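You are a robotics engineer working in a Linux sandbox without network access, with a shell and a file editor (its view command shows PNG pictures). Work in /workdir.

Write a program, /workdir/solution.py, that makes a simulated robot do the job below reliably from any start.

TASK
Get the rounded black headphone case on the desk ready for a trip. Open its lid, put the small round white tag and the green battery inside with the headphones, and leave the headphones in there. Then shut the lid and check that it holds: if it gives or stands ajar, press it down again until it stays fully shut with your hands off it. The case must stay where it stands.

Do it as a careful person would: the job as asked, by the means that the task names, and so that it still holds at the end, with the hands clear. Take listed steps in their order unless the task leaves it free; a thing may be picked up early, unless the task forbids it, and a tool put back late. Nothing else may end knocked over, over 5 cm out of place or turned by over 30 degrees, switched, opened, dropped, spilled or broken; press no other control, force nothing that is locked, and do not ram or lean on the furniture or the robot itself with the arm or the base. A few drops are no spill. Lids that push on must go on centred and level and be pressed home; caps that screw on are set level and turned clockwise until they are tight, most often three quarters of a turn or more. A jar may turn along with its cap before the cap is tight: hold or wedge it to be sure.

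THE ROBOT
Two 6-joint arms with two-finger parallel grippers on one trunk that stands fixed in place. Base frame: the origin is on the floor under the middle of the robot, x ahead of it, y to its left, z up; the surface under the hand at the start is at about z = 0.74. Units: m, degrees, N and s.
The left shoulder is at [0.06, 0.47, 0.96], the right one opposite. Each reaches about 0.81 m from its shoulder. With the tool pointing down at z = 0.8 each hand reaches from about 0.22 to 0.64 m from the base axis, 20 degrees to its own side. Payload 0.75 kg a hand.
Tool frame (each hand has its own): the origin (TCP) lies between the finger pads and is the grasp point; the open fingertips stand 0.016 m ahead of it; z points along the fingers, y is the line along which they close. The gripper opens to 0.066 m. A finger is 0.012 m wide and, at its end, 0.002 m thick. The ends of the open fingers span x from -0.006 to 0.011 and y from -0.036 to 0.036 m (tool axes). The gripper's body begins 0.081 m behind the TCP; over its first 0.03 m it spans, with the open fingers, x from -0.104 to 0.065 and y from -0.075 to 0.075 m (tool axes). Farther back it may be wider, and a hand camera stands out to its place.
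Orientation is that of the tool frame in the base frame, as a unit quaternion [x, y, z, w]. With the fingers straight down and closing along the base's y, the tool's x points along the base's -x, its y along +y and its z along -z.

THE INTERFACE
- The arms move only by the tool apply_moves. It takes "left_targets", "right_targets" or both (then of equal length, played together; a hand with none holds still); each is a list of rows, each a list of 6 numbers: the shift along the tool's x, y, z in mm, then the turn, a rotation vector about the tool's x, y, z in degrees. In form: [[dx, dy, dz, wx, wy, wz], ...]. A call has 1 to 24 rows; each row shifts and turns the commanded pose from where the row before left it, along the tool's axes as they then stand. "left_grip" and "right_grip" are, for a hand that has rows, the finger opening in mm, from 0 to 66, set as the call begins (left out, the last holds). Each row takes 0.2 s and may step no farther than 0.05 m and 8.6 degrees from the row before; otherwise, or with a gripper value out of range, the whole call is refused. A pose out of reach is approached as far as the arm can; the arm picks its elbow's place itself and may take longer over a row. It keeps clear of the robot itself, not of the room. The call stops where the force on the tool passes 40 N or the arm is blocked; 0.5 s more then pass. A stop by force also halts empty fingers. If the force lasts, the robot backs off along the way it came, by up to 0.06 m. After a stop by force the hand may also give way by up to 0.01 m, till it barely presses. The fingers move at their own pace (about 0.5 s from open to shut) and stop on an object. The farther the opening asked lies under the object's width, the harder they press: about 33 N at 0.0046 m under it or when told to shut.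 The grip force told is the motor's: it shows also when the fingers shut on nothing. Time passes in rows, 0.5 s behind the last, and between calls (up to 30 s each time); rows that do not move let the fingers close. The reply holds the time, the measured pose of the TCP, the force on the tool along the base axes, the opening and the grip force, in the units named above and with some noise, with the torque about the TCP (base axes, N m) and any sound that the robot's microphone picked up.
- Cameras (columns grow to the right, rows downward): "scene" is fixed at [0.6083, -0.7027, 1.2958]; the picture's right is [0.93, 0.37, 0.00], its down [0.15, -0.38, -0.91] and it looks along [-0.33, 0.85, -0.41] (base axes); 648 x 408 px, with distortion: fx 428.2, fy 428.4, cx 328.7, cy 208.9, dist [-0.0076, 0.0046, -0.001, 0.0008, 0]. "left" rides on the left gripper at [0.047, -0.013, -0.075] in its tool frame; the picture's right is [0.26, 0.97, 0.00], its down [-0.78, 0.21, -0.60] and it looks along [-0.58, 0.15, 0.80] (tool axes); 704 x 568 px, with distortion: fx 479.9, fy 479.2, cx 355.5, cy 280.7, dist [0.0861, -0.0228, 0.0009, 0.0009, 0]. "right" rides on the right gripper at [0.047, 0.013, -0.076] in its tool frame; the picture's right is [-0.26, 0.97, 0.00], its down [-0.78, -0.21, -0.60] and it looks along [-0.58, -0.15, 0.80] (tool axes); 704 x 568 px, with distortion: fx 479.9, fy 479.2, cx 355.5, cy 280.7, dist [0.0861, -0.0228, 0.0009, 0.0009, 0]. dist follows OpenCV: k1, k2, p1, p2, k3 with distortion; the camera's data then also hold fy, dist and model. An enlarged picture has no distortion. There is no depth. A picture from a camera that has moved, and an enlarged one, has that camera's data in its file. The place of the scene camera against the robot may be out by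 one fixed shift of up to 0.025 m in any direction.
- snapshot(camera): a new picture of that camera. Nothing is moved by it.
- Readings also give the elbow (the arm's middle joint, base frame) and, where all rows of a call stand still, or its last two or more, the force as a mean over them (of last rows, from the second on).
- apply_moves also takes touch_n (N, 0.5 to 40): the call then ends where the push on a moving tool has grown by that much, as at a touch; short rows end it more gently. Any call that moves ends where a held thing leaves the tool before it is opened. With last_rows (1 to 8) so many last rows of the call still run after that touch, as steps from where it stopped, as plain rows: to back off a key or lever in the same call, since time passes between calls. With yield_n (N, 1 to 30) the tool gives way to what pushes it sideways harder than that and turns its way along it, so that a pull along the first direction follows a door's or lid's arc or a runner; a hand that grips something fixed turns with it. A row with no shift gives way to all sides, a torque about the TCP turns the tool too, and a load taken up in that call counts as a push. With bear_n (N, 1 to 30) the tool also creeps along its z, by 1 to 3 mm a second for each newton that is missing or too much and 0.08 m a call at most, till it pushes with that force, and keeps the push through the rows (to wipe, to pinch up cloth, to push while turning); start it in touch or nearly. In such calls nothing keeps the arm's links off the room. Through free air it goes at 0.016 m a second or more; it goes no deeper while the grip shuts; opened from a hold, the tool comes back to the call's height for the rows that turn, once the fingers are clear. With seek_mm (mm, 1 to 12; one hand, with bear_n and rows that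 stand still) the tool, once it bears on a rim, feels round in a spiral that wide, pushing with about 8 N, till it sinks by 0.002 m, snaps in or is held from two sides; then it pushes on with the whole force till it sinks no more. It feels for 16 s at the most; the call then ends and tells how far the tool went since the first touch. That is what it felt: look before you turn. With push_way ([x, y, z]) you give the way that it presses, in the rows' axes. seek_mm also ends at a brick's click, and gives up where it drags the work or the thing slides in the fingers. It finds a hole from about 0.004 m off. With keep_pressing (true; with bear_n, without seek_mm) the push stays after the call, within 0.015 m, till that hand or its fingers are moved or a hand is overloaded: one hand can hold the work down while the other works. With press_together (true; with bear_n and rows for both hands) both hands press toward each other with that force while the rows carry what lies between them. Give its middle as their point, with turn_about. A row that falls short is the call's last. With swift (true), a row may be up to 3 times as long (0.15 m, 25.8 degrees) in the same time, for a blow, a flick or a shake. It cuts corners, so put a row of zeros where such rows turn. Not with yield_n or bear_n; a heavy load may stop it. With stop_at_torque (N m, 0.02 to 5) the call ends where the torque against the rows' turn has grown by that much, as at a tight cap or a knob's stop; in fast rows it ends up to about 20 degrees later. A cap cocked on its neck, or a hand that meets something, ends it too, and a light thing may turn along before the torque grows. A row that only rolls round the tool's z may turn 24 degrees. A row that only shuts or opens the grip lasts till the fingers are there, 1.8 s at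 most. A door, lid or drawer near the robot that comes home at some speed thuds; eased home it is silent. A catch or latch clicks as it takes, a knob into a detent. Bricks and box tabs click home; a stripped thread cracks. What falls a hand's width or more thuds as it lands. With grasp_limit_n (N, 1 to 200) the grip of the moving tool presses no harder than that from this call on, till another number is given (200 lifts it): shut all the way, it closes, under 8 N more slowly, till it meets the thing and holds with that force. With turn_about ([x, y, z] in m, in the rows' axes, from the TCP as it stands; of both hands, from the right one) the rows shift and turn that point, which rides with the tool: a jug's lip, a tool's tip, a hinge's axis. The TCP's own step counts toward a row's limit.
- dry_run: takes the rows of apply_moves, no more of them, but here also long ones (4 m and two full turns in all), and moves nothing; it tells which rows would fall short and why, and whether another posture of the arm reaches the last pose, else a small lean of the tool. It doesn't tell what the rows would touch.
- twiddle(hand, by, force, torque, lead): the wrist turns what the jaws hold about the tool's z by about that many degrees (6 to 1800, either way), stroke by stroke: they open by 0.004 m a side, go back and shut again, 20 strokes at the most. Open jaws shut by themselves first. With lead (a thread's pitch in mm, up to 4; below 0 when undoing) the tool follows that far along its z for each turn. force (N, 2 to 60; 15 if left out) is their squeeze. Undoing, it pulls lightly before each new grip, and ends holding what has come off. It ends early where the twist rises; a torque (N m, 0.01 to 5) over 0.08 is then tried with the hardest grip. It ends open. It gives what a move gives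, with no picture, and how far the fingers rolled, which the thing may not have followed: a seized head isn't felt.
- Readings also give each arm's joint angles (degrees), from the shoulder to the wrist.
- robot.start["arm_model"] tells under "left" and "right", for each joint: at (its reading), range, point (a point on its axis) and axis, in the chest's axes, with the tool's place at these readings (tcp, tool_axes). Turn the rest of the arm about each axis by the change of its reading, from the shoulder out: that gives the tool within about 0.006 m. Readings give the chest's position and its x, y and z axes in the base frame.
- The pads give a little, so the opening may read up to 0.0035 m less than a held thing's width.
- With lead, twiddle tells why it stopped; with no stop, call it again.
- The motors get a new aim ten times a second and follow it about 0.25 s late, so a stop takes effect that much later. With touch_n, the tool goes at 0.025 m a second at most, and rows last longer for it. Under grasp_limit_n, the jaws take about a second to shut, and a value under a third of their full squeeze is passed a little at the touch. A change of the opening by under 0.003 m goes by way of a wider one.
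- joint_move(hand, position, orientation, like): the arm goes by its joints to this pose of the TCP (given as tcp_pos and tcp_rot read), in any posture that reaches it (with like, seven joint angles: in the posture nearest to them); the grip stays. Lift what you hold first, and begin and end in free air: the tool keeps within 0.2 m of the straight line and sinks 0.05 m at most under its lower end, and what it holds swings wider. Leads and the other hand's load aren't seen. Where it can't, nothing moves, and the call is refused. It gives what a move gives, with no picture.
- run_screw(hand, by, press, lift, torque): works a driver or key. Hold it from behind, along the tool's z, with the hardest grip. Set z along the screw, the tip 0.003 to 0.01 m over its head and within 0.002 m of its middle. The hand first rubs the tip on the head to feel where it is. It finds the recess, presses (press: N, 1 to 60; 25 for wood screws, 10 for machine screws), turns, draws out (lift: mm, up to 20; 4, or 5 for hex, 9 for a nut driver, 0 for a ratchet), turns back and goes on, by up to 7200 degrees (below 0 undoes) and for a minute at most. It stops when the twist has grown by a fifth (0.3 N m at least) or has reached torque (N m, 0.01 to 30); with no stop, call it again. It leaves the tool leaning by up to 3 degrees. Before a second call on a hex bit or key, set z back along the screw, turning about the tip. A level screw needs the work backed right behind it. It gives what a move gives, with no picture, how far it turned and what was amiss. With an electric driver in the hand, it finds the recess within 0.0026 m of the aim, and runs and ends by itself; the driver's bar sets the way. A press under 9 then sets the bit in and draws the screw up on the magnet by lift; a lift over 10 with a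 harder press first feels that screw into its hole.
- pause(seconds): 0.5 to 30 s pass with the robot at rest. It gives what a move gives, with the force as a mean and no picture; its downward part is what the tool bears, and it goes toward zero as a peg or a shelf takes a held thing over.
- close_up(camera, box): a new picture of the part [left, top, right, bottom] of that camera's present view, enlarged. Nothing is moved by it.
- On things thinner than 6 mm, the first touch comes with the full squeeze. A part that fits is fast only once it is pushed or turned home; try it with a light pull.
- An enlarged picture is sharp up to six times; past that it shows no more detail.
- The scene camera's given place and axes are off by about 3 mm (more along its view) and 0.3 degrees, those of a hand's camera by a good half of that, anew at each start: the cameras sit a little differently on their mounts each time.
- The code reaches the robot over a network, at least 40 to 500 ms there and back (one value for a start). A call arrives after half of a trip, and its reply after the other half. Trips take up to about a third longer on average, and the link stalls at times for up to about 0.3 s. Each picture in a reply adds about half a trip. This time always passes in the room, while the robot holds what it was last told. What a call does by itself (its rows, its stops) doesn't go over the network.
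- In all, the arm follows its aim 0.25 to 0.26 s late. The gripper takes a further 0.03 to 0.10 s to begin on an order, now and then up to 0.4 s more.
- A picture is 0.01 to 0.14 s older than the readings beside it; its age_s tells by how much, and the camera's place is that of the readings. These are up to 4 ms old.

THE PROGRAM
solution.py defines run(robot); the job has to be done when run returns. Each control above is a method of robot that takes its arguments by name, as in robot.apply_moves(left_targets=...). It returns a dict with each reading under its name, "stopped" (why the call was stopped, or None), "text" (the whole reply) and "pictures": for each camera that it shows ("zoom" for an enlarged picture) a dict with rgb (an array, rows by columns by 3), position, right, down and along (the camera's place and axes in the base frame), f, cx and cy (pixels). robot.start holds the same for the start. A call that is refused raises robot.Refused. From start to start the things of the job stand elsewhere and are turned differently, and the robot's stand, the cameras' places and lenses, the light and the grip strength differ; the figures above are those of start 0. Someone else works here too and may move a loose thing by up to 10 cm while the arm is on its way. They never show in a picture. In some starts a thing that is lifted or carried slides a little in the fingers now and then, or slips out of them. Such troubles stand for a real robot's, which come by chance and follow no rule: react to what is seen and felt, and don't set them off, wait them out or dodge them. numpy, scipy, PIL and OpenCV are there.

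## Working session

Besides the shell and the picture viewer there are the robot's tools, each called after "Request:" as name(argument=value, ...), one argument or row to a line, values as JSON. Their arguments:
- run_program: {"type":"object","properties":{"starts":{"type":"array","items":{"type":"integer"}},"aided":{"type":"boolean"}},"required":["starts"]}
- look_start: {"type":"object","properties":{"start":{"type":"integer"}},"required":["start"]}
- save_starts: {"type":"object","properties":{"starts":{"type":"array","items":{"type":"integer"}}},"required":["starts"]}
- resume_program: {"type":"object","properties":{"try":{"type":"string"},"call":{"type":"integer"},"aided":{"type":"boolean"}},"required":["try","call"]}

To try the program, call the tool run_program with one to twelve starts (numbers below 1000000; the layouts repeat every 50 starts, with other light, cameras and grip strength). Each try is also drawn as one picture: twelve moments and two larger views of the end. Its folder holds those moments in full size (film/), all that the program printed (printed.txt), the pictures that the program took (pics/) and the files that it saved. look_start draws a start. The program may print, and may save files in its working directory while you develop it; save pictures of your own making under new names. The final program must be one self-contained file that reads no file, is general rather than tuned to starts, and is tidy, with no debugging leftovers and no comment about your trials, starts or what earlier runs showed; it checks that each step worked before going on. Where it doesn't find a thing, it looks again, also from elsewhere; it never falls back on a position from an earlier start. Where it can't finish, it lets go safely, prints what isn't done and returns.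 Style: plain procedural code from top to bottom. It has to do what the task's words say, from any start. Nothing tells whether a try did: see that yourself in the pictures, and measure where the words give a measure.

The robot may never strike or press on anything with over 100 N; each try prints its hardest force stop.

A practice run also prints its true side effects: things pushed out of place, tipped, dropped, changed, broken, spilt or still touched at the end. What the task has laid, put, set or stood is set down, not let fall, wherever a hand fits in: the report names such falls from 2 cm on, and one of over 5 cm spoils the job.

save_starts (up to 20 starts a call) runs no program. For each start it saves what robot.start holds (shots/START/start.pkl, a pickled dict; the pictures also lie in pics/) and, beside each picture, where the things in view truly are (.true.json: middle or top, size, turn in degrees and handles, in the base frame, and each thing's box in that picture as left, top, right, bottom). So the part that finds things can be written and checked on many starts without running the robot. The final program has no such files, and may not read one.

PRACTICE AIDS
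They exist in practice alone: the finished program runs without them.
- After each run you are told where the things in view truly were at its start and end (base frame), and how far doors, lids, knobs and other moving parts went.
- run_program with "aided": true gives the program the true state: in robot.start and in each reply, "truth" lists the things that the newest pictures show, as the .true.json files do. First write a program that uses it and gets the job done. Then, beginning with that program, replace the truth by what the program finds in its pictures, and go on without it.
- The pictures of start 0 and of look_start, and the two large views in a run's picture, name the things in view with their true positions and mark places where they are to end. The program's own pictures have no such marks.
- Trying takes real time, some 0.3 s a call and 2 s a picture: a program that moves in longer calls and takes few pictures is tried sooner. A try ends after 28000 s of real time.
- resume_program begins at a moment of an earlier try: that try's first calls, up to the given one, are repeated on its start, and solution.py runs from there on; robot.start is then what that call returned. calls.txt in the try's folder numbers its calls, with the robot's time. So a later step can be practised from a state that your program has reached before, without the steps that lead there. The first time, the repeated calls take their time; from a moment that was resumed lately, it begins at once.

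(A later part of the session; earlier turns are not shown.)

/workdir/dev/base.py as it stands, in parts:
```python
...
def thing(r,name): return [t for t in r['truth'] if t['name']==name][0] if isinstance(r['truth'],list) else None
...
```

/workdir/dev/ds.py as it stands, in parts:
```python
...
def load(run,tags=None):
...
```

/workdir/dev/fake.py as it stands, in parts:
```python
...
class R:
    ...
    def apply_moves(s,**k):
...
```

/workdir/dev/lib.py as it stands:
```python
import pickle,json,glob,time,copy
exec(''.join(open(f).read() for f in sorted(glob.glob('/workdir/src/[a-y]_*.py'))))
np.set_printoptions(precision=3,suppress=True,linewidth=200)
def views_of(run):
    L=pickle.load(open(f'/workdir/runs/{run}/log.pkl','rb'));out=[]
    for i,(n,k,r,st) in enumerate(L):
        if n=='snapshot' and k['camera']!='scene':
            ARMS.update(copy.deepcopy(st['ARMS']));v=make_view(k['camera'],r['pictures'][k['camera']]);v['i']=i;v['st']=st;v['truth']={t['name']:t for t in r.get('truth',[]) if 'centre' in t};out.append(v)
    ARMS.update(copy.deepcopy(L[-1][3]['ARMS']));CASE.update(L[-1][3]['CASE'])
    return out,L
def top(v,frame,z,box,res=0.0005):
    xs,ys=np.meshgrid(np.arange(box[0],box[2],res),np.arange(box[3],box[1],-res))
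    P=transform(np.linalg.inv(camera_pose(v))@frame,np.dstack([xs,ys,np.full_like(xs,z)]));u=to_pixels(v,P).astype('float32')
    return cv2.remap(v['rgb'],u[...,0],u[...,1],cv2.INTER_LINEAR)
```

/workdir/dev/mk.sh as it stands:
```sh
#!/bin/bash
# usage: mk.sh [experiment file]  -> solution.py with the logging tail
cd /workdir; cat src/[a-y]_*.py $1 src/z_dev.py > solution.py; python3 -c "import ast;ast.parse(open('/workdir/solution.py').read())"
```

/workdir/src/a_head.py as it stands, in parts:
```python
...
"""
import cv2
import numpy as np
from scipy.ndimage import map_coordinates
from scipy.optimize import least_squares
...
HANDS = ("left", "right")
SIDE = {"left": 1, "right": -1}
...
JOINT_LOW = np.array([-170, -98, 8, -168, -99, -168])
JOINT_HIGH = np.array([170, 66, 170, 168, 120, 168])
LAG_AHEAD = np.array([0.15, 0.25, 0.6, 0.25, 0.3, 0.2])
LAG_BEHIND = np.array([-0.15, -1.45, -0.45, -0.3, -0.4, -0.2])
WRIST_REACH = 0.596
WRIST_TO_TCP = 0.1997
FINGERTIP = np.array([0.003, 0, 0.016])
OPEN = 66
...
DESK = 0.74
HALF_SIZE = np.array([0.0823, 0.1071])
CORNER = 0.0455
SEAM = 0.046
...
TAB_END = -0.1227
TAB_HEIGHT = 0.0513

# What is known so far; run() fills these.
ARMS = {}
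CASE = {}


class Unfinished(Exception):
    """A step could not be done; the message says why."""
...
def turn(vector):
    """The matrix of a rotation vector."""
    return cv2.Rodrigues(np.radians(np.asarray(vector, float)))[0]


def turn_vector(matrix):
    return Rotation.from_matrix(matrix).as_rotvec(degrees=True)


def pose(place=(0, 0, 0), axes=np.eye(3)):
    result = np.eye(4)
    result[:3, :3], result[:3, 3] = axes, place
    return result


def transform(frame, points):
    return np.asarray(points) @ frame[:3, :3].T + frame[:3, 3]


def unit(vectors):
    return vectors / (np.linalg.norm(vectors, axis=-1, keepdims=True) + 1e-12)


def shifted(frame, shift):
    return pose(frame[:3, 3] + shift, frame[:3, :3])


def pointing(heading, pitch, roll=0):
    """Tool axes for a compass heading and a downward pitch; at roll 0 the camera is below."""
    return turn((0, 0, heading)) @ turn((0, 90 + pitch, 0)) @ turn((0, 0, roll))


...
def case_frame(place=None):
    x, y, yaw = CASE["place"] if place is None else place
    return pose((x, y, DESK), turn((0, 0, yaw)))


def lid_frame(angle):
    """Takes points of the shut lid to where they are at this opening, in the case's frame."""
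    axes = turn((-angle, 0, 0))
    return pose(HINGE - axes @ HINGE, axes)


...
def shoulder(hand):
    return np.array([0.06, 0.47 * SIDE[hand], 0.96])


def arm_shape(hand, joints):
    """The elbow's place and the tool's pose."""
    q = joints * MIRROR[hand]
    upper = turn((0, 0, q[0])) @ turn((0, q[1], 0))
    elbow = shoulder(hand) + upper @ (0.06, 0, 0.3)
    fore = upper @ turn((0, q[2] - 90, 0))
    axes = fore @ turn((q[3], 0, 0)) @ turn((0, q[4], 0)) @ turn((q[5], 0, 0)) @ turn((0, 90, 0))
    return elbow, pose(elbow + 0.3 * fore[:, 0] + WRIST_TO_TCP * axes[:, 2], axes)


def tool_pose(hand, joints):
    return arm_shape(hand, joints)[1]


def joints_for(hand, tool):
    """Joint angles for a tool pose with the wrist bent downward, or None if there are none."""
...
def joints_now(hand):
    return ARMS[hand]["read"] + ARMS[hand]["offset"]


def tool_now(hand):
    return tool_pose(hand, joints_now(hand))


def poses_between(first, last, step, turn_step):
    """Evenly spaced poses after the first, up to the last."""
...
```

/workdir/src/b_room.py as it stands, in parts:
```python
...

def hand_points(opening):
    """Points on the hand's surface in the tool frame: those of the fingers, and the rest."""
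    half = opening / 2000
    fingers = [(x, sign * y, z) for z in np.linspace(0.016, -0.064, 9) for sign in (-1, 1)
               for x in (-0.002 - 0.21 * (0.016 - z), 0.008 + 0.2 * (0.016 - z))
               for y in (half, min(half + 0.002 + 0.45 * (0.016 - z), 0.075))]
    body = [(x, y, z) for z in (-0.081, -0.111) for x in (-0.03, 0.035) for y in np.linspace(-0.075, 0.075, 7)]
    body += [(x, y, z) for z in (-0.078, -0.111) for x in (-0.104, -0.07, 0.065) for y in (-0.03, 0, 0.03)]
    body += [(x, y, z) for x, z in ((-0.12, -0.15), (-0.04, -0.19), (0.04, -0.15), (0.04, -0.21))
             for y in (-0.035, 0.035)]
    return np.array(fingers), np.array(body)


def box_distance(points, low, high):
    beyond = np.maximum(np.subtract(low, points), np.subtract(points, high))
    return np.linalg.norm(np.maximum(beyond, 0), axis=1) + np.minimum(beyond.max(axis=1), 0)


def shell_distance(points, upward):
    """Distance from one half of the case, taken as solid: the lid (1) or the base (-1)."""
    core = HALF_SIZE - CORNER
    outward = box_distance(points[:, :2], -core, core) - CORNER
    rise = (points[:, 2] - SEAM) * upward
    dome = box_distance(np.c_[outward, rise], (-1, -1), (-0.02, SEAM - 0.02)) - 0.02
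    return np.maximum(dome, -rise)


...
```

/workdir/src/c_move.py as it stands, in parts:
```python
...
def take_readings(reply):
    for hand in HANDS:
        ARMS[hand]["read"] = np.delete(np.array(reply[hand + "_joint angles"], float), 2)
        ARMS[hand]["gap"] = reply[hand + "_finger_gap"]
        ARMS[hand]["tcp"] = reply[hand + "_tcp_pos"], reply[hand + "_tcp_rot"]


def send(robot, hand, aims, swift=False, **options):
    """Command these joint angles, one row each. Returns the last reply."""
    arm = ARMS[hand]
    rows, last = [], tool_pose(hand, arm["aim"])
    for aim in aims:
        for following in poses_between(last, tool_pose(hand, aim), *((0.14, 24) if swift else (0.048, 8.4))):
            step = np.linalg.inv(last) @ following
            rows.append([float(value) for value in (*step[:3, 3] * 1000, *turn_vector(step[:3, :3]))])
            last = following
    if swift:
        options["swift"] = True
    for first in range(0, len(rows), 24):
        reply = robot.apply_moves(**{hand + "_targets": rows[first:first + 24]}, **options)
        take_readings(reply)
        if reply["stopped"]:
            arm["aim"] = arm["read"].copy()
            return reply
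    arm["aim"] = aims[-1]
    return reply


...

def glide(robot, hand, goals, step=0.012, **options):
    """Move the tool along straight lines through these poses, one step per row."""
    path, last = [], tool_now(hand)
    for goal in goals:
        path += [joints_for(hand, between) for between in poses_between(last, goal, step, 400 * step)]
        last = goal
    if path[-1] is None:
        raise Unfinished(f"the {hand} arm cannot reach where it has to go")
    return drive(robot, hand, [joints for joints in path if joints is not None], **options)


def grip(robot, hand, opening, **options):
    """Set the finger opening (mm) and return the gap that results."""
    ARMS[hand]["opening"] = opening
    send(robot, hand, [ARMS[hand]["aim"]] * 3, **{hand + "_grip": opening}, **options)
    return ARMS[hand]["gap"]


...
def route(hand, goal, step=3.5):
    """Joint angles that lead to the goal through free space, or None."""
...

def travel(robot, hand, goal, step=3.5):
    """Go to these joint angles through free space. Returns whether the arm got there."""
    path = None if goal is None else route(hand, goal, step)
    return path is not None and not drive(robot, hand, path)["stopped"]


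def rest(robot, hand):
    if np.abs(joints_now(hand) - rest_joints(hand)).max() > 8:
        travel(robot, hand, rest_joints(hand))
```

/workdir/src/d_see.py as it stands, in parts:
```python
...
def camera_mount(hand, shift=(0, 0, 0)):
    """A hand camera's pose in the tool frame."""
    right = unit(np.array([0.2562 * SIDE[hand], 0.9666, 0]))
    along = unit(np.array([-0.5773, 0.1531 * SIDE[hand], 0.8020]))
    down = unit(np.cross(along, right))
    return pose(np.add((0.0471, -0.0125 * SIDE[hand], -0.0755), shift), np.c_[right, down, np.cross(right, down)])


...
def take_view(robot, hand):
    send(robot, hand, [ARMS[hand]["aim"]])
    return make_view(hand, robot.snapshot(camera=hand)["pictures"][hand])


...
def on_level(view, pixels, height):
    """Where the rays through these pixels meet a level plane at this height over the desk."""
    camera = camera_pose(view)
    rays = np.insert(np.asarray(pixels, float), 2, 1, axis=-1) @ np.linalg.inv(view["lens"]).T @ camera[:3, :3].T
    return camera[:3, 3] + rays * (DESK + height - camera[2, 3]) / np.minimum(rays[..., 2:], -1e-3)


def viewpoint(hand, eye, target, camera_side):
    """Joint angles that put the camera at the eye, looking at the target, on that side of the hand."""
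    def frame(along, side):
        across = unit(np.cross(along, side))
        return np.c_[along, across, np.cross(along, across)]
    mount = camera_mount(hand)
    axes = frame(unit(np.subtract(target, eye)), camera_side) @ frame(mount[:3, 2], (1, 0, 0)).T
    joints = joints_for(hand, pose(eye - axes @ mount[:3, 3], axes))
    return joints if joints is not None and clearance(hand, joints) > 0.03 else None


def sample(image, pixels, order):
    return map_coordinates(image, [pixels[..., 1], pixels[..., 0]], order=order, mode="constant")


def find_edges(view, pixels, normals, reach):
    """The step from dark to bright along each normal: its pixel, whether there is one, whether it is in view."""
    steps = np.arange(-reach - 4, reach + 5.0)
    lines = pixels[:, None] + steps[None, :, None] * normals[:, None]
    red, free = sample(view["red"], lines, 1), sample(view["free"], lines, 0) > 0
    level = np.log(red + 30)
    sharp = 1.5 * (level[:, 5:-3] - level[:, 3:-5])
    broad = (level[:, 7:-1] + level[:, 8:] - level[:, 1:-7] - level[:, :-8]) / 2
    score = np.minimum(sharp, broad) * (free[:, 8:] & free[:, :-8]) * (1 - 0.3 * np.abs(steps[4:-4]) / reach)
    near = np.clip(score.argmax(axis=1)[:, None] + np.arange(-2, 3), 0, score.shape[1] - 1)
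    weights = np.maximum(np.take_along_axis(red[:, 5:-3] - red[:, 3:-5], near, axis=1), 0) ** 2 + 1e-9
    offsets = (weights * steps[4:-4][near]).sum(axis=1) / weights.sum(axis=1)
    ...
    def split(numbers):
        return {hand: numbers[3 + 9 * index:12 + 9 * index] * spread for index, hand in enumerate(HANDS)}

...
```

View /workdir/pics/m.png

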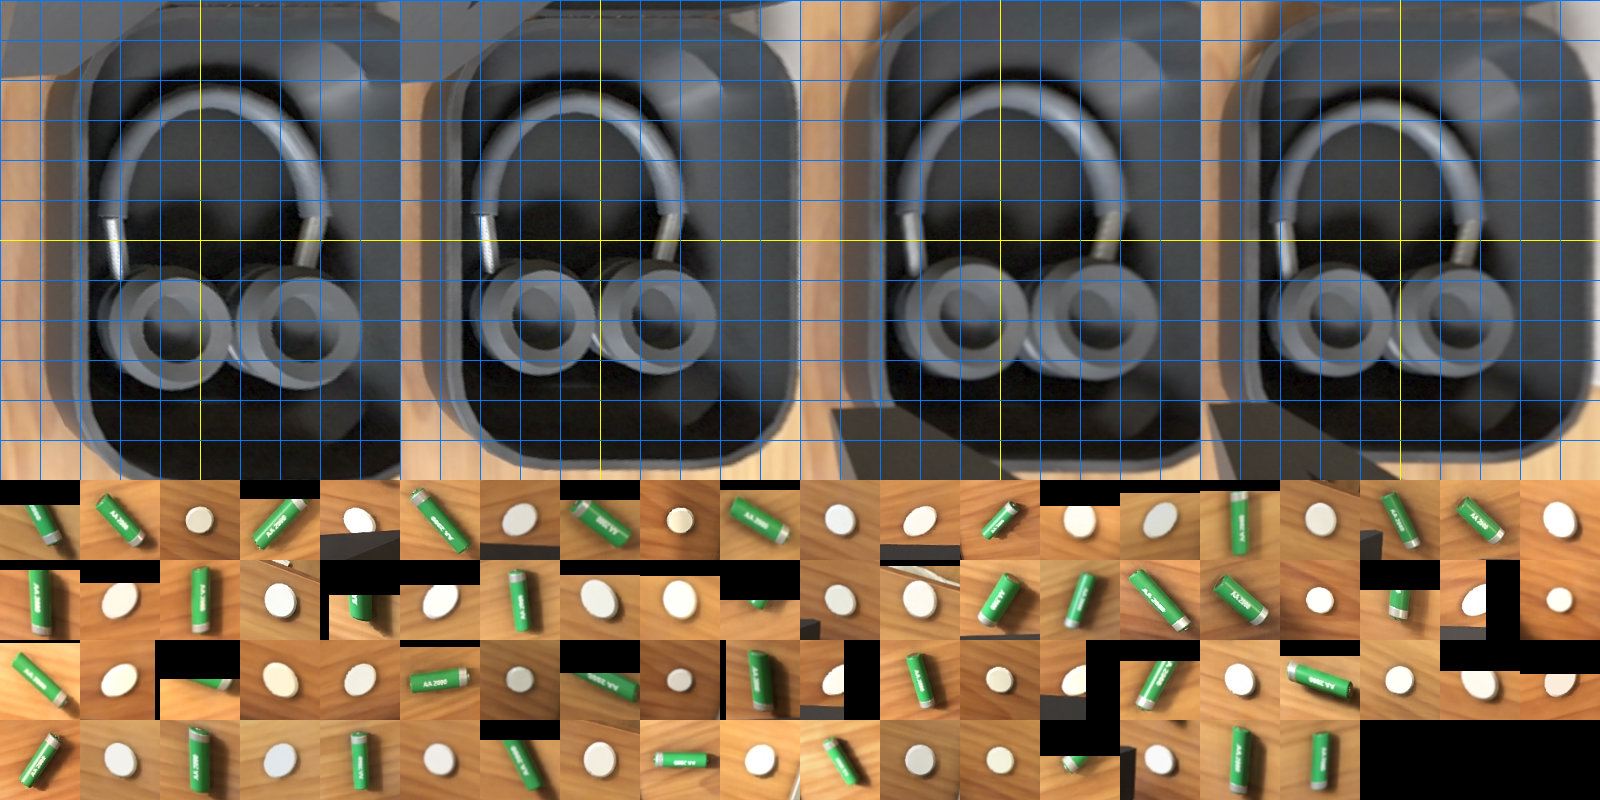

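```bash
cd /workdir/dev; cat > x3.py <<'E'

def run(robot):
    for hand in HANDS:
        ARMS[hand] = {"offset": np.zeros(6), "mount": np.zeros(3), "opening": OPEN}
    take_readings(robot.start)
    for hand in HANDS: ARMS[hand]["aim"] = ARMS[hand]["read"]
    h = 'right'; A = ARMS[h]
    def go(p, tag, **k):
        r = glide(robot, h, [pose(p, pointing(30, 80))], **k)
        print(tag, 'err', ((tool_now(h)[:3, 3] - p) * 1000).round(1), 'lag', (A['aim'] - A['read']).round(2)); return r
    def probe(tag):
        go((0.36, -0.2, 0.95), tag + ' up'); go((0.36, -0.2, 0.88), tag + ' down')
    def sync(tag):
        T = tool_pose(h, A['read'])
        r = robot.joint_move(hand=h, position=T[:3, 3].tolist(), orientation=Rotation.from_matrix(T[:3, :3]).as_quat().tolist(), like=np.insert(A['read'], 2, 0).tolist())
        A['aim'] = A['read']; take_readings(r); print(tag, r['time_s'], (A['aim'] - A['read']).round(2), [l for l in r['text'].split('\n') if not l.startswith(('left_', 'right_', 'chest'))])
    go((0.36, -0.2, 0.88), 'first'); probe('a')
    r = go((0.36, -0.2, 1.02), 'touch', touch_n=1); print([l for l in r['text'].split('\n') if not l.startswith(('left_', 'right_', 'chest'))])
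    probe('b'); probe('b'); sync('sync'); probe('c')
    go((0.36, -0.2, 1.0), 'high'); sync('sync'); probe('d')
E
./mk.sh dev/x3.py
```

```text
(no output)
```

Request:
run_program(
  starts=[1],
  aided=true,
)

```text
start 1: the program ran to its end; ended at 29 s after 15 calls; force stops 0; side effects: none; picture: runs/015_start1/film.png
truly, at the start (base frame, m): headphone case lid middle [0.511, -0.03, 0.816], turned to -0.0 degrees (shut 0.0, open 115.0); plastic token middle [0.396, 0.161, 0.742], turned -102.0 degrees; rechargeable battery middle [0.308, -0.145, 0.747], turned 26.0 degrees; headphone case middle [0.51, -0.03, 0.763], turned 0.0 degrees; curved monitor middle [0.715, 0.03, 1.043], turned to 0.0 degrees (shut -3.0, open 14.0)
truly, at the end (base frame, m): headphone case lid middle [0.511, -0.03, 0.816], turned to -0.0 degrees (shut 0.0, open 115.0); plastic token middle [0.396, 0.161, 0.742], turned -102.0 degrees; rechargeable battery middle [0.308, -0.145, 0.747], turned 26.0 degrees; headphone case middle [0.51, -0.03, 0.763], turned 0.0 degrees; left mouse button middle [0.429, -0.452, 0.768], slid to -0.0 (shut 0.0, open 0.001); computer mouse middle [0.402, -0.466, 0.76], turned -89.0 degrees; right mouse button middle [0.43, -0.482, 0.767], slid to -0.0 (shut 0.0, open 0.001); drum swing knob middle [0.387, -0.533, 0.804], turned to 90.0 degrees (shut 0.0, open 270.0); drum volume knob middle [0.332, -0.536, 0.804], turned to 180.0 degrees (shut 0.0, open 270.0); mouse pad middle [0.47, -0.504, 0.741], turned -93.0 degrees; drum accent knob middle [0.425, -0.536, 0.804], turned to 90.0 degrees (shut 0.0, open 270.0); drum reverb knob middle [0.463, -0.538, 0.804], turned to 90.0 degrees (shut 0.0, open 270.0);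 drum delay knob middle [0.501, -0.541, 0.804], turned to 90.0 degrees (shut 0.0, open 270.0); drum power switch middle [0.321, -0.569, 0.797], slid to 0.0 (shut 0.0, open 0.016); kick tune knob middle [0.379, -0.572, 0.8], turned to 135.0 degrees (shut 0.0, open 270.0); snare tune knob middle [0.408, -0.574, 0.8], turned to 135.0 degrees (shut 0.0, open 270.0)
truly, parts that move: headphone case lid turns from 0 (shut) to 115 (open) degrees: -0 at the start, -0 to -0 on the way, -0 at the end; curved monitor turns from -3 (shut) to 14 (open) degrees: 0 at the start, 0 to 0 on the way, 0 at the end; left mouse button slides from 0 (shut) to 1 (open) mm: -0 at the start, -0 to -0 on the way, -0 at the end; mouse wheel turns from 0 (shut) to 360 (open) degrees: -0 at the start, -0 to -0 on the way, -0 at the end; right mouse button slides from 0 (shut) to 1 (open) mm: -0 at the start, -0 to -0 on the way, -0 at the end; drum swing knob turns from 0 (shut) to 270 (open) degrees: 90 at the start, 90 to 90 on the way, 90 at the end; drum volume knob turns from 0 (shut) to 270 (open) degrees: 180 at the start, 180 to 180 on the way, 180 at the end; drum accent knob turns from 0 (shut) to 270 (open) degrees: 90 at the start, 90 to 90 on the way, 90 at the end
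first err [0.5 0.9 3. ] lag [ 0.05  0.58  0.75 -0.44 -0.49  0.42]
a up err [-1.1 -1.4 -1.2] lag [ 0.15 -1.23 -0.98 -0.22  0.59 -0.06]
a down err [-0.5  1.9  3.3] lag [ 0.05  0.68  0.65 -0.69 -0.39  0.72]
  [call 4 ['glide', 'drive', 'send'] stopped in row 1 (right hand): the force on the tool changed by as much as was asked; the commanded pose now lies on the row's line, as far along as the tool got [] ]
touch err [  -1.     1.3 -137.6] lag [0. 0. 0. 0. 0. 0.]
['time_s: 9.7', "right joints allow a turn about the tool's z of: [160.0, -190.0]", "stopped in row 1 (right hand): the force on the tool changed by as much as was asked; the commanded pose now lies on the row's line, as far along as the tool got"]
b up err [-1.1 -1.4  1.9] lag [-0.15 -0.93 -0.78  0.33  0.29 -0.16]
b down err [-0.3 -1.9  1.9] lag [-0.03  0.88  0.05 -0.09 -0.09 -0.18]
b up err [-1.  -1.2  1.7] lag [ 0.05 -1.03 -0.68  0.53  0.19 -0.66]
b down err [-0.1 -0.8  2.8] lag [-0.05  0.88  0.25 -0.39 -0.19  0.22]
sync 17.8 [ 0.  -0.1 -0.1  0.1  0.  -0.1] ['time_s: 17.8']
c up err [-1.8 -1.3 -7.3] lag [ 0.25 -2.03 -1.08 -0.07  0.69  0.04]
c down err [-1.  -1.4 -5.7] lag [ 0.15 -0.52  0.55 -0.19 -0.49  0.22]
high err [-2.6 -1.  -6.5] lag [ 0.05 -1.92 -0.99  0.13  0.19 -0.21]
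sync 25.3 [-0.1 -0.2  0.   0.   0.   0. ] ['time_s: 25.3']
d up err [-1.1 -1.8 -4.7] lag [-0.15 -0.23  0.37 -0.12 -0.61 -0.06]
d down err [-0.8 -2.9 -5.5] lag [-0.03 -0.42  0.45  0.01 -0.59 -0.18]
```

```bash
cd /workdir/src; python3 - <<'E'
s=open('a_head.py').read()
s=s.replace('''import cv2
import numpy as np
''','''from itertools import product

import cv2
import numpy as np
''')
s=s.replace('''TAB_HEIGHT = 0.0513
''','''TAB_HEIGHT = 0.0513
FLOOR = 0.004
LID_STOP = 115
POCKET = np.array([0, 0.025, FLOOR])  # the free floor inside the headband

# The things to pack: length, width and height as they lie.
SIZES = {"tag": (0.027, 0.027, 0.005), "battery": (0.05, 0.014, 0.014)}
''')
s=s.replace('''CASE = {}
''','''CASE = {}
THINGS = {}
''')
s=s.replace("JOINT_HIGH = np.array([170, 66,","JOINT_HIGH = np.array([170, 67,")
s=s.replace('''def arm_shape''','''def bearing(hand, place):
    """The compass heading from a shoulder to a place."""
    x, y = (place - shoulder(hand))[:2]
    return np.degrees(np.arctan2(y, x))


def arm_shape''')
open('a_head.py','w').write(s)

s=open('b_room.py').read()
a=s.index('def shell_distance')
s=s[:a]+'''def beyond_outline(points):
    """How far points in the case's frame lie outside its outline as seen from above."""
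    return box_distance(points[:, :2], CORNER - HALF_SIZE, HALF_SIZE - CORNER) - CORNER


def block_distance(sideways, upward):
    """Distance from an upright block, given the distances from its side and from its top."""
    return box_distance(np.c_[sideways, upward], (-1, -1), (0, 0))


def shell_distance(points, upward):
    """Distance from one half of the case, taken as solid: the lid (1) or the base (-1)."""
    rise = (points[:, 2] - SEAM) * upward
    return np.maximum(block_distance(beyond_outline(points) + 0.02, rise - SEAM + 0.02) - 0.02, -rise)


def filling_distance(points):
    """Distance from the open base's wall, the headband and the ear cups."""
    x, y, z = points.T
    to_band = 0.042 - np.hypot(x, np.maximum(y - POCKET[1], 0))
    to_cups = np.hypot(np.abs(x) - 0.03, np.maximum(y + 0.038, 0)) - 0.029
    return np.min([block_distance(-beyond_outline(points) - 0.006, z - SEAM),
                   block_distance(to_band, z - 0.029), block_distance(to_cups, z - 0.037)], axis=0)


def room_distance(points):
    """Distance from the case and from the borders of the free part of the desk around it."""
    local = transform(np.linalg.inv(case_frame()), points)
    base = np.maximum(shell_distance(local, -1), filling_distance(local))
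    lid = shell_distance(transform(np.linalg.inv(lid_frame(CASE["lid"])), local), 1)
    around = points - np.r_[CASE["place"][:2], DESK]
    return np.min([base, lid, 0.15 - around[:, 0],
                   box_distance(around, (-0.22, 0.27, -1), (1, 1, 0.125)),
                   box_distance(around, (-0.2, -1, -1), (1, -0.37, 0.06)),
                   box_distance(points, (-1, -1, -1), (0.185, 1, 0.84))], axis=0)


def arm_room(hand, joints):
    """The least room around the forearm and the gripper's body."""
    elbow, tool = arm_shape(hand, joints)
    body = transform(tool, body_points())
    forearm = np.linspace(tool[:3, 3] - WRIST_TO_TCP * tool[:3, 2], elbow, 6)
    room = np.minimum(room_distance(np.vstack([forearm, body])), np.r_[forearm[:, 2], body[:, 2]] - DESK)
    return min(room[:6].min() - 0.045, room[6:].min())


def clearance(hand, joints, opening=OPEN):
    """The least room around the whole arm, with its fingers."""
    fingers = transform(tool_pose(hand, joints), finger_points(opening))
    return min(arm_room(hand, joints), room_distance(fingers).min(), fingers[:, 2].min() - DESK)

'''
a=s.index('def hand_points');b=s.index('def box_distance')
s=s[:a]+'''def finger_points(opening):
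    """Points on the fingers' edges in the tool frame, at this opening (mm)."""
    back = np.array([0, 0.007, 0.014, 0.022, 0.03, 0.04, 0.05, 0.065, 0.08])
    inner = np.full_like(back, opening / 2000)
    return np.vstack([np.c_[x, sign * y, FINGERTIP[2] - back] for x, y, sign in product(
        (-0.002 - 0.21 * back, 0.008 + 0.2 * back), (inner, inner + 0.002 + 0.45 * back), (-1, 1))])


def body_points():
    """Points on the gripper's rail, cameras and motor in the tool frame."""
    rail = product((-0.03, 0.035), np.linspace(-0.075, 0.075, 7), (-0.081, -0.111))
    cameras = product((-0.104, -0.07, 0.065), (-0.03, 0, 0.03), (-0.078, -0.111))
    back = product((-0.12, -0.04, 0.04), (-0.035, 0.035), (-0.15,))
    return np.array([*rail, *cameras, *back])


'''+s[b:]
open('b_room.py','w').write(s)

s=open('c_move.py').read()
s=s.replace('''        ARMS[hand]["tcp"] = reply[hand + "_tcp_pos"], reply[hand + "_tcp_rot"]
''','')
a=s.index('def send');b=s.index('def glide')
s=s[:a]+'''def send(robot, hand, aims, **options):
    """Command these joint angles, one row each. Returns whether the call ran to its end."""
    arm = ARMS[hand]
    rows, last = [], tool_pose(hand, arm["aim"])
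    for aim in aims:
        for following in poses_between(last, tool_pose(hand, aim), 0.048, 8.4):
            step = np.linalg.inv(last) @ following
            rows.append([float(value) for value in (*step[:3, 3] * 1000, *turn_vector(step[:3, :3]))])
            last = following
    for first in range(0, len(rows), 24):
        reply = robot.apply_moves(**{hand + "_targets": rows[first:first + 24]}, **options)
        take_readings(reply)
        if reply["stopped"]:
            # A stop leaves the commanded pose on its line, as far along as the tool got.
            line = np.vstack([np.linspace(a, b, 10) for a, b in zip([arm["aim"], *aims], aims)])
            got = tool_pose(hand, arm["read"])[:3, 3]
            arm["aim"] = min(line, key=lambda aim: np.linalg.norm(tool_pose(hand, aim)[:3, 3] - got))
            return False
    arm["aim"] = aims[-1]
    return True


def drive(robot, hand, path, **options):
    """Follow true joint angles, aiming beyond them by what each joint's friction holds back."""
    arm = ARMS[hand]
    last, lag, aims = joints_now(hand), arm["aim"] - arm["read"], []
    for joints in path:
        lag = np.clip(lag + 4 * (joints - last), LAG_BEHIND + arm["bias"], LAG_AHEAD + arm["bias"])
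        aims.append(joints - arm["offset"] + lag)
        last = joints
    return send(robot, hand, aims, **options)


def settle(robot, hand, goal, tolerance=0.001):
    """Nudge the joints until the tool rests at the goal, as far as a few nudges get it."""
    arm, joints = ARMS[hand], joints_for(hand, goal)
    for _ in range(5):
        if joints is None or np.linalg.norm(tool_now(hand)[:3, 3] - goal[:3, 3]) < tolerance:
            return
        error, lag = joints - joints_now(hand), arm["aim"] - arm["read"] - arm["bias"]
        lag = np.where(error > 0.12, np.maximum(lag, 0.5 * LAG_AHEAD), lag)
        lag = np.where(error < -0.12, np.minimum(lag, 0.7 * LAG_BEHIND), lag)
        if not send(robot, hand, [arm["read"] + error + arm["bias"] + np.clip(lag, -3, 2)] * 2):
            return


'''+s[b:]
a=s.index('def travel');b=s.index('def rest(')
s=s[:a]+'''def travel(robot, hand, goal, step=3.5):
    """Go to these joint angles through free space. Returns whether the arm got there."""
    if goal is not None and np.abs(goal - joints_now(hand)).max() < 2:
        return True
    path = None if goal is None else route(hand, goal, step)
    if path is None or not drive(robot, hand, path):
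        return False
    miss = goal - joints_now(hand)
    ARMS[hand]["bias"] = np.clip(ARMS[hand]["bias"] + 0.3 * np.clip(miss, -1, 1), -2, 2)
    return np.abs(miss).max() < 5


'''+s[b:].rstrip()+'''


def make_way(robot, hand):
    """Send the other hand to its resting place, unless it has work in its fingers."""
    other = HANDS[1 - HANDS.index(hand)]
    if ARMS[other]["opening"] == OPEN:
        rest(robot, other)

'''
s=s.replace('def grip(robot, hand, opening, **options):','def grip(robot, hand, opening):').replace('''**{hand + "_grip": opening}, **options)''','''**{hand + "_grip": opening})''')
open('c_move.py','w').write(s)

s=open('d_see.py').read()
a=s.index('def viewpoint');b=s.index('def sample')
s=s[:a]+'''def viewpoint(hand, eye, target, camera_side):
    """Joint angles that put the camera at or near the eye, facing the target, on that side of the hand."""
    def frame(along, side):
        across = unit(np.cross(along, side))
        return np.c_[along, across, np.cross(along, across)]

    mount = camera_mount(hand)
    for retreat in (0, 0.03, 0.06, 0.1):
        place = eye + retreat * (unit(shoulder(hand) - eye) + (0, 0, 0.4))
        axes = frame(unit(target - place), camera_side) @ frame(mount[:3, 2], (1, 0, 0)).T
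        joints = joints_for(hand, pose(place - axes @ mount[:3, 3], axes))
        if joints is not None and clearance(hand, joints) > 0.03:
            return joints
    return None


def view_from(robot, hand, eye, target, camera_side=(-1, 0, 0)):
    """A picture from an eye toward a target, both in the case's frame; None if it is out of reach."""
    joints = viewpoint(hand, *transform(case_frame(), [eye, target]), camera_side)
    if joints is None:
        return None
    make_way(robot, hand)
    return take_view(robot, hand) if travel(robot, hand, joints) else None


'''+s[b:]
open('d_see.py','w').write(s)
E
cat > g_things.py <<'E'

# ---------------------------------------------------------------- seeing the tag and the battery

def coloured_patches(view, name):
    """Outlines of the patches that have a thing's colour, and whether each is wholly in view."""
    red, green, blue = np.moveaxis(cv2.GaussianBlur(view["rgb"], (0, 0), 0.8).astype(float), 2, 0)
    if name == "battery":
        mask = (green > 1.2 * red + 6) & (green > 1.1 * blue + 6)
        masks = [cv2.morphologyEx(np.uint8(mask), cv2.MORPH_CLOSE, np.ones((5, 5), np.uint8))]
    else:
        masks = [np.uint8((blue > level) & (blue > 0.62 * red)) for level in (80, 105, 130, 160, 190, 220)]
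    for mask in masks:
        for outline in cv2.findContours(mask, cv2.RETR_LIST, cv2.CHAIN_APPROX_NONE)[0]:
            if not 40 < cv2.contourArea(outline) < 40000:
                continue
            patch = cv2.fillPoly(np.zeros_like(mask), [outline], 1)
            if mask[patch > 0].mean() < 0.7:
                continue
            border = cv2.dilate(patch, np.ones((9, 9), np.uint8)) > cv2.dilate(patch, np.ones((5, 5), np.uint8))
            if name == "battery" or np.median(blue[patch > 0]) - np.percentile(blue[border], 70) > 35:
                yield outline[:, 0], view["free"][border].mean() > 0.95


def spot_thing(view, name):
    """The patch that best has the thing's size: its place, its heading and whether it is in the case."""
    length, width, height = SIZES[name]
    to_case = np.linalg.inv(case_frame())
    best, least = None, 1
    for outline, whole in coloured_patches(view, name):
        at_rim = transform(to_case, on_level(view, outline, SEAM))
        inside = CASE["lid"] > 60 and beyond_outline(at_rim).max() < -0.003
        points = on_level(view, outline, height / 2 + 0.012 * inside)
        hull = cv2.convexHull(np.float32(1000 * points[:, :2]))
        corners = cv2.boxPoints(cv2.minAreaRect(hull)).astype(float) / 1000
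        across, along = sorted([corners[1] - corners[0], corners[2] - corners[1]], key=np.linalg.norm)
        long, wide = np.linalg.norm(along), np.linalg.norm(across)
        if name == "battery":
            misfit = max(abs(long - 0.044) / 0.012, abs(wide - 0.017) / 0.009)
        else:
            filling = cv2.contourArea(np.float32(points[:, :2])) / (long * wide + 1e-9)
            misfit = max(abs(long - 0.029) / 0.007, abs(wide - 0.0275) / 0.0045, abs(filling - 0.78) / 0.1)
        if inside and (0.013 if name == "tag" else 0.005) < wide and 0.015 < long < length + 0.012:
            misfit = min(misfit, 0.9)
        elif not whole:
            continue
        place = np.r_[corners.mean(axis=0), DESK + height / 2]
        x, y = place[:2] - CASE["place"][:2]
        if misfit < least and -0.33 < x < 0.14 and -0.38 < y < 0.33:
            least = misfit
            best = {"place": place, "heading": np.degrees(np.arctan2(along[1], along[0])), "inside": inside}
    return best


def note_things(view):
    """Note what the view shows of the things that are not packed yet. Returns their names."""
    seen = {name: spot_thing(view, name) for name in SIZES if not THINGS.get(name, {}).get("inside")}
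    THINGS.update({name: thing for name, thing in seen.items() if thing})
    return [name for name, thing in seen.items() if thing]


def locate(robot, name, first_look):
    """Look for a thing, first at a spot in the case's frame and then all over. Returns whether it was seen."""
    spots = [(0, 0.02), (-0.14, 0.02), (-0.11, 0.17), (-0.14, -0.13), (0, -0.2), (-0.13, -0.28),
             (-0.23, 0.1), (-0.23, -0.08), (0, 0.19), (0.08, -0.2)]
    spots = [first_look] + sorted(spots, key=lambda spot: np.linalg.norm(np.subtract(spot, first_look)))
    for standing in ((-0.08, 0, 0.32), (-0.19, 0, 0.24)):
        for x, y in spots:
            hands = sorted(HANDS, key=lambda hand: -SIDE[hand] * (y + CASE["place"][1] - 0.03))
            for hand in hands[:1 if standing[2] > 0.3 else 2]:
                view = view_from(robot, hand, np.add((x, y, 0), standing), (x + 0.015, y, 0))
                if view and name in note_things(view):
                    return True
    return False


# ---------------------------------------------------------------- planning to pick and to place

def thing_points(name):
    """Points on a thing's upper and lower edges, in the base frame."""
    length, width, height = SIZES[name]
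    angles = np.radians(np.arange(0, 360, 30))
    points = [(length / 2 * np.cos(a), width / 2 * np.sin(a), z) for a in angles for z in (-height / 2, height / 2)]
    return transform(pose(THINGS[name]["place"], turn((0, 0, THINGS[name]["heading"]))), points)


def strain(joints):
    """How awkward a posture is: a stretched elbow, a straight wrist or much twist."""
    return (max(60 - joints[2], 0) / 25 + max(28 - joints[4], 0) / 15
            + (abs(joints[3]) + abs(joints[5])) / 250 + max(np.abs(joints[3:]).max() - 145, 0) / 15)


def grasp_pose(name, axes):
    """The tool's pose with the thing between the pads and the lowest fingertip on the desk."""
    pad = FINGERTIP - (0.004 * np.clip(2 * axes[2, 0], -1, 1), 0, SIZES[name][2] / 2)
    tool = pose(THINGS[name]["place"] - axes @ pad, axes)
    return shifted(tool, (0, 0, DESK - transform(tool, finger_points(grasp_opening(name)))[:, 2].min()))


def grasp_opening(name):
    return round(1000 * SIZES[name][1]) + 18


def backed(tool, distance):
    return shifted(tool, -distance * tool[:3, 2])


def grasps(hand, name):
    """The ways in which this hand can take the thing from the desk, as (cost, tool pose), best first."""
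    if name == "tag":
        headings, leans = range(0, 360, 15), (0,)
    else:
        headings, leans = THINGS[name]["heading"] + np.array([0, 180]), (0, -9, 9)
    others = [thing_points(other) for other, thing in THINGS.items() if other != name and not thing["inside"]]
    result = []
    for heading, tilt, lean in product(headings, range(-48, 49, 12), leans):
        tool = grasp_pose(name, pointing(heading, 90 - tilt) @ turn((lean, 0, 0)))
        low, high = joints_for(hand, tool), joints_for(hand, backed(tool, 0.065))
        if low is None or high is None or np.abs(high - low).max() > 40:
            continue
        fingers = transform(tool, finger_points(grasp_opening(name)))
        room = min(room_distance(fingers).min() + 0.007, arm_room(hand, low), clearance(hand, high))
        crowded = any(np.linalg.norm(fingers[:, None] - points, axis=2).min() < 0.007 for points in others)
        if room > 0.011:
            cost = (tilt / 30) ** 2 + abs(lean) / 9 + 4 * crowded + max(0.025 - room, 0) * 100
            result.append((cost + strain(low), tool))
    return sorted(result, key=lambda option: option[0])


def release(hand, name, grasp, spots):
    """The best way to set a thing down at one of the spots, as (cost, tool pose), or None."""
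    held = transform(np.linalg.inv(grasp), thing_points(name))
    parts = np.vstack([held, finger_points(1000 * SIZES[name][1] + 7)])
    packed = [thing["place"][:2] for thing in THINGS.values() if thing["inside"]]
    options = []
    for spot, swing, tilt in product(spots, range(0, 360, 15), (0, 10, 20, 30)):
        way = np.radians(bearing(hand, spot))
        axes = turn((tilt * np.sin(way), -tilt * np.cos(way), 0)) @ turn((0, 0, swing)) @ grasp[:3, :3]
        tool = pose(spot - axes @ held.mean(axis=0), axes)
        if np.linalg.norm(tool[:3, 3] - WRIST_TO_TCP * axes[:, 2] - shoulder(hand)) > WRIST_REACH:
            continue
        on_other = any(np.linalg.norm(spot[:2] - place) < 0.04 for place in packed)
        rise = spot[2] + 0.001 + 0.005 * on_other - transform(tool, parts)[:, 2].min()
        joints = joints_for(hand, shifted(tool, (0, 0, rise)))
        fall = rise - SIZES[name][2] / 2
        if joints is not None and fall < 0.013:
            options.append((strain(joints) + 120 * fall + tilt / 40, shifted(tool, (0, 0, rise)), joints))
    best = None
    for cost, tool, joints in sorted(options, key=lambda option: option[0]):
        if best and cost > best[0]:
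            break
        room = room_distance(transform(tool, parts)).min()
        cost += max(0.012 - room, 0) * 250
        if room > 0.002 and (not best or cost < best[0]) and arm_room(hand, joints) > 0.015:
            above = joints_for(hand, shifted(tool, (0, 0, 0.075)))
            if above is not None and np.abs(above - joints).max() < 45 and arm_room(hand, above) > 0.015:
                best = cost, tool
    return best


def plan_carry(name, hands, spots):
    """The best (hand, grasp, release) that takes a thing to one of these spots of the case's frame, or None."""
    plans = []
    for hand in hands:
        found = 0
        for cost, grasp in grasps(hand, name)[:15]:
            setting = release(hand, name, grasp, transform(case_frame(), spots))
            if setting:
                plans.append((cost + setting[0], (hand, grasp, setting[1])))
                found += 1
            if found == 3:
                break
    return min(plans, key=lambda plan: plan[0])[1] if plans else None


def plan_packing(name):
    shifts = [(0, 0), (0.01, 0.012), (0.016, 0), (0, 0.016), (0.013, -0.012), (0.02, 0.016)]
    return plan_carry(name, HANDS, [POCKET + (x, y, 0) for x, y in shifts])


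def plan_passing(name):
    """A carry to a free spot in front of the case, from where the right hand can pack the thing."""
    taken = [transform(np.linalg.inv(case_frame()), thing["place"]) for thing in THINGS.values()]
    spots = [(x, y, 0) for y, x in product((-0.06, -0.11, -0.01, -0.16), (-0.16, -0.2))]
    spots = [spot for spot in spots if all(np.linalg.norm(place - spot) > 0.065 for place in taken)]
    return plan_carry(name, HANDS, spots[:3])

E
cd ../dev; cat > t5.py <<'E'
from lib import *
import sys
rows=pickle.load(open('layouts.pkl','rb'))
def desc(p):
    if p is None:return 'None'
    h,g,r=p;t=lambda T:round(np.degrees(np.arccos(-T[2,2])))
    return f'{h[0]} tilt {t(g)}>{t(r)} q{joints_for(h,g).round().astype(int)[3:]}>{joints_for(h,r).round().astype(int)[2:]} at {((transform(r,FINGERTIP)-case_frame()[:3,3])*1000).round().astype(int)}'
for s,c,t,b,yaw in rows[int(sys.argv[1])::2]:
    CASE.update(place=np.r_[c,0],lid=115);THINGS.clear()
    THINGS.update(tag=dict(place=np.r_[t,.7425],heading=0,inside=False),battery=dict(place=np.r_[b,.747],heading=yaw+90,inside=False))
    t0=time.time();o=[]
    for n in SIZES:
        p=plan_packing(n);o.append(desc(p))
        if p is None:o.append('PASS '+desc(plan_passing(n)))
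        THINGS[n].update(inside=True,place=np.r_[c+[.01,.03],.745])
    print(s,*o,round(time.time()-t0),sep=' | ',flush=True)
E
(python3 t5.py 0 > /tmp/a & python3 t5.py 1 > /tmp/b; wait; cat /tmp/a /tmp/b | sort -n | tr -s ' ')
```

```text
0 | r tilt 0>30 q[ 0 69 68]>[ 59 0 34 -30] at [17 26 12] | r tilt 12>22 q[-7 41 28]>[49 -2 49 10] at [ 3 28 16] | 10
1 | None | PASS l tilt 36>36 q[-49 51 -56]>[86 53 35 88] at [-201 -15 4] | r tilt 12>21 q[-13 51 -49]>[ 46 11 54 131] at [ 1 29 15] | 9
2 | r tilt 12>29 q[-6 49 24]>[ 40 14 46 -59] at [ 0 27 12] | r tilt 12>31 q[-3 41 13]>[ 44 11 43 -41] at [ 2 29 19] | 11
3 | None | PASS None | l tilt 12>12 q[ 12 71 -77]>[45 1 61 -4] at [ 2 23 11] | 6
4 | l tilt 12>29 q[-10 40 40]>[ 44 -16 47 69] at [15 13 12] | None | PASS r tilt 0>0 q[ 0 56 86]>[70 0 60 1] at [-200 -60 1] | 8
5 | None | PASS l tilt 36>36 q[-33 68 139]>[57 -7 27 11] at [-158 -114 4] | r tilt 12>22 q[-13 59 78]>[49 -2 49 6] at [ 3 28 16] | 12
6 | r tilt 24>33 q[-3 36 6]>[ 43 21 44 -49] at [ 1 29 10] | r tilt 12>30 q[-5 53 24]>[ 42 12 44 -47] at [ 2 29 19] | 10
7 | r tilt 12>12 q[ 1 39 -5]>[ 41 10 67 -53] at [ 0 27 6] | r tilt 12>12 q[-15 40 66]>[49 1 59 -4] at [ 2 27 11] | 9
8 | r tilt 12>22 q[-1 52 3]>[38 1 54 -6] at [12 39 9] | r tilt 12>22 q[-17 34 68]>[48 1 49 -5] at [ 3 28 16] | 6
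9 | r tilt 0>20 q[ 0 57 -18]>[ 57 0 46 -17] at [11 38 10] | r tilt 12>12 q[ 14 28 -46]>[49 -1 59 3] at [ 2 27 11] | 11
10 | r tilt 12>22 q[-1 55 6]>[ 39 4 53 -17] at [11 39 9] | r tilt 12>21 q[16 47 87]>[ 48 9 52 139] at [ 1 29 15] | 13
11 | l tilt 0>10 q[ 0 65 40]>[42 0 65 -2] at [ 0 25 7] | r tilt 0>30 q[ 0 40 -68]>[ 44 0 42 -56] at [ 2 28 17] | 5
12 | r tilt 12>29 q[-1 47 3]>[ 40 14 46 -59] at [ 0 27 12] | r tilt 12>31 q[-15 51 90]>[ 44 11 43 -41] at [ 2 29 19] | 8
13 | r tilt 0>20 q[ 0 48 -4]>[ 57 0 46 -17] at [11 38 10] | r tilt 12>12 q[-1 34 5]>[49 0 59 -2] at [ 2 27 11] | 6
14 | None | PASS None | l tilt 12>12 q[-16 41 70]>[45 1 61 -5] at [ 2 23 11] | 4
15 | None | PASS None | l tilt 12>20 q[-11 65 -50]>[ 60 -13 47 -126] at [ 4 24 15] | 5
16 | r tilt 12>22 q[-7 49 31]>[ 39 4 53 -17] at [11 39 9] | r tilt 12>22 q[ 12 28 -37]>[49 -4 49 15] at [ 3 27 16] | 7
17 | None | PASS r tilt 48>48 q[-42 18 51]>[ 70 -35 89 142] at [-159 -114 5] | r tilt 12>22 q[ 11 36 -42]>[48 -1 49 3] at [ 3 27 16] | 5
18 | None | PASS None | r tilt 12>30 q[-14 39 59]>[ 40 13 46 -53] at [ 1 30 18] | 4
19 | None | PASS None | r tilt 0>30 q[ 0 69 -82]>[ 45 0 42 -56] at [ 3 27 17] | 6
20 | r tilt 0>20 q[ 0 54 -7]>[ 57 0 46 -17] at [11 38 10] | r tilt 12>12 q[ 15 30 -50]>[49 0 59 -2] at [ 2 27 11] | 9
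21 | None | PASS l tilt 24>24 q[-35 45 -69]>[ 58 18 45 138] at [-160 -64 3] | r tilt 12>22 q[ 16 45 -80]>[49 -2 49 10] at [ 3 28 16] | 6
22 | r tilt 0>30 q[ 0 55 -2]>[ 59 0 34 -30] at [17 26 12] | r tilt 12>21 q[-18 42 -68]>[ 46 11 54 131] at [ 1 29 15] | 10
23 | r tilt 0>30 q[ 0 62 -2]>[ 59 0 34 -30] at [17 26 12] | r tilt 12>22 q[-16 40 69]>[49 -2 49 6] at [ 3 28 16] | 11
24 | r tilt 12>22 q[ 7 63 -34]>[ 39 4 53 -17] at [11 39 9] | r tilt 12>22 q[-9 42 37]>[48 -4 49 17] at [ 3 27 16] | 6
25 | r tilt 24>24 q[-3 36 6]>[51 -6 45 15] at [ 3 27 7] | r tilt 12>22 q[ 16 36 -65]>[48 1 49 -5] at [ 3 28 16] | 5
26 | l tilt 12>26 q[ -9 53 -33]>[ 38 -15 53 -46] at [14 14 13] | r tilt 12>22 q[-13 24 38]>[49 0 49 1] at [ 3 28 16] | 6
27 | r tilt 24>24 q[ -11 51 -152]>[ 62 -18 43 -138] at [20 26 7] | r tilt 24>24 q[ 23 63 -133]>[68 -5 37 11] at [ 5 28 12] | 8
28 | r tilt 24>24 q[ -17 52 -138]>[ 41 -16 54 -138] at [20 26 7] | r tilt 0>20 q[ 0 41 -67]>[ 46 0 52 -42] at [ 2 27 16] | 8
29 | l tilt 12>29 q[-12 50 57]>[ 44 -16 47 69] at [15 13 12] | l tilt 12>21 q[10 68 45]>[ 39 -10 57 -131] at [ 4 24 15] | 5
```

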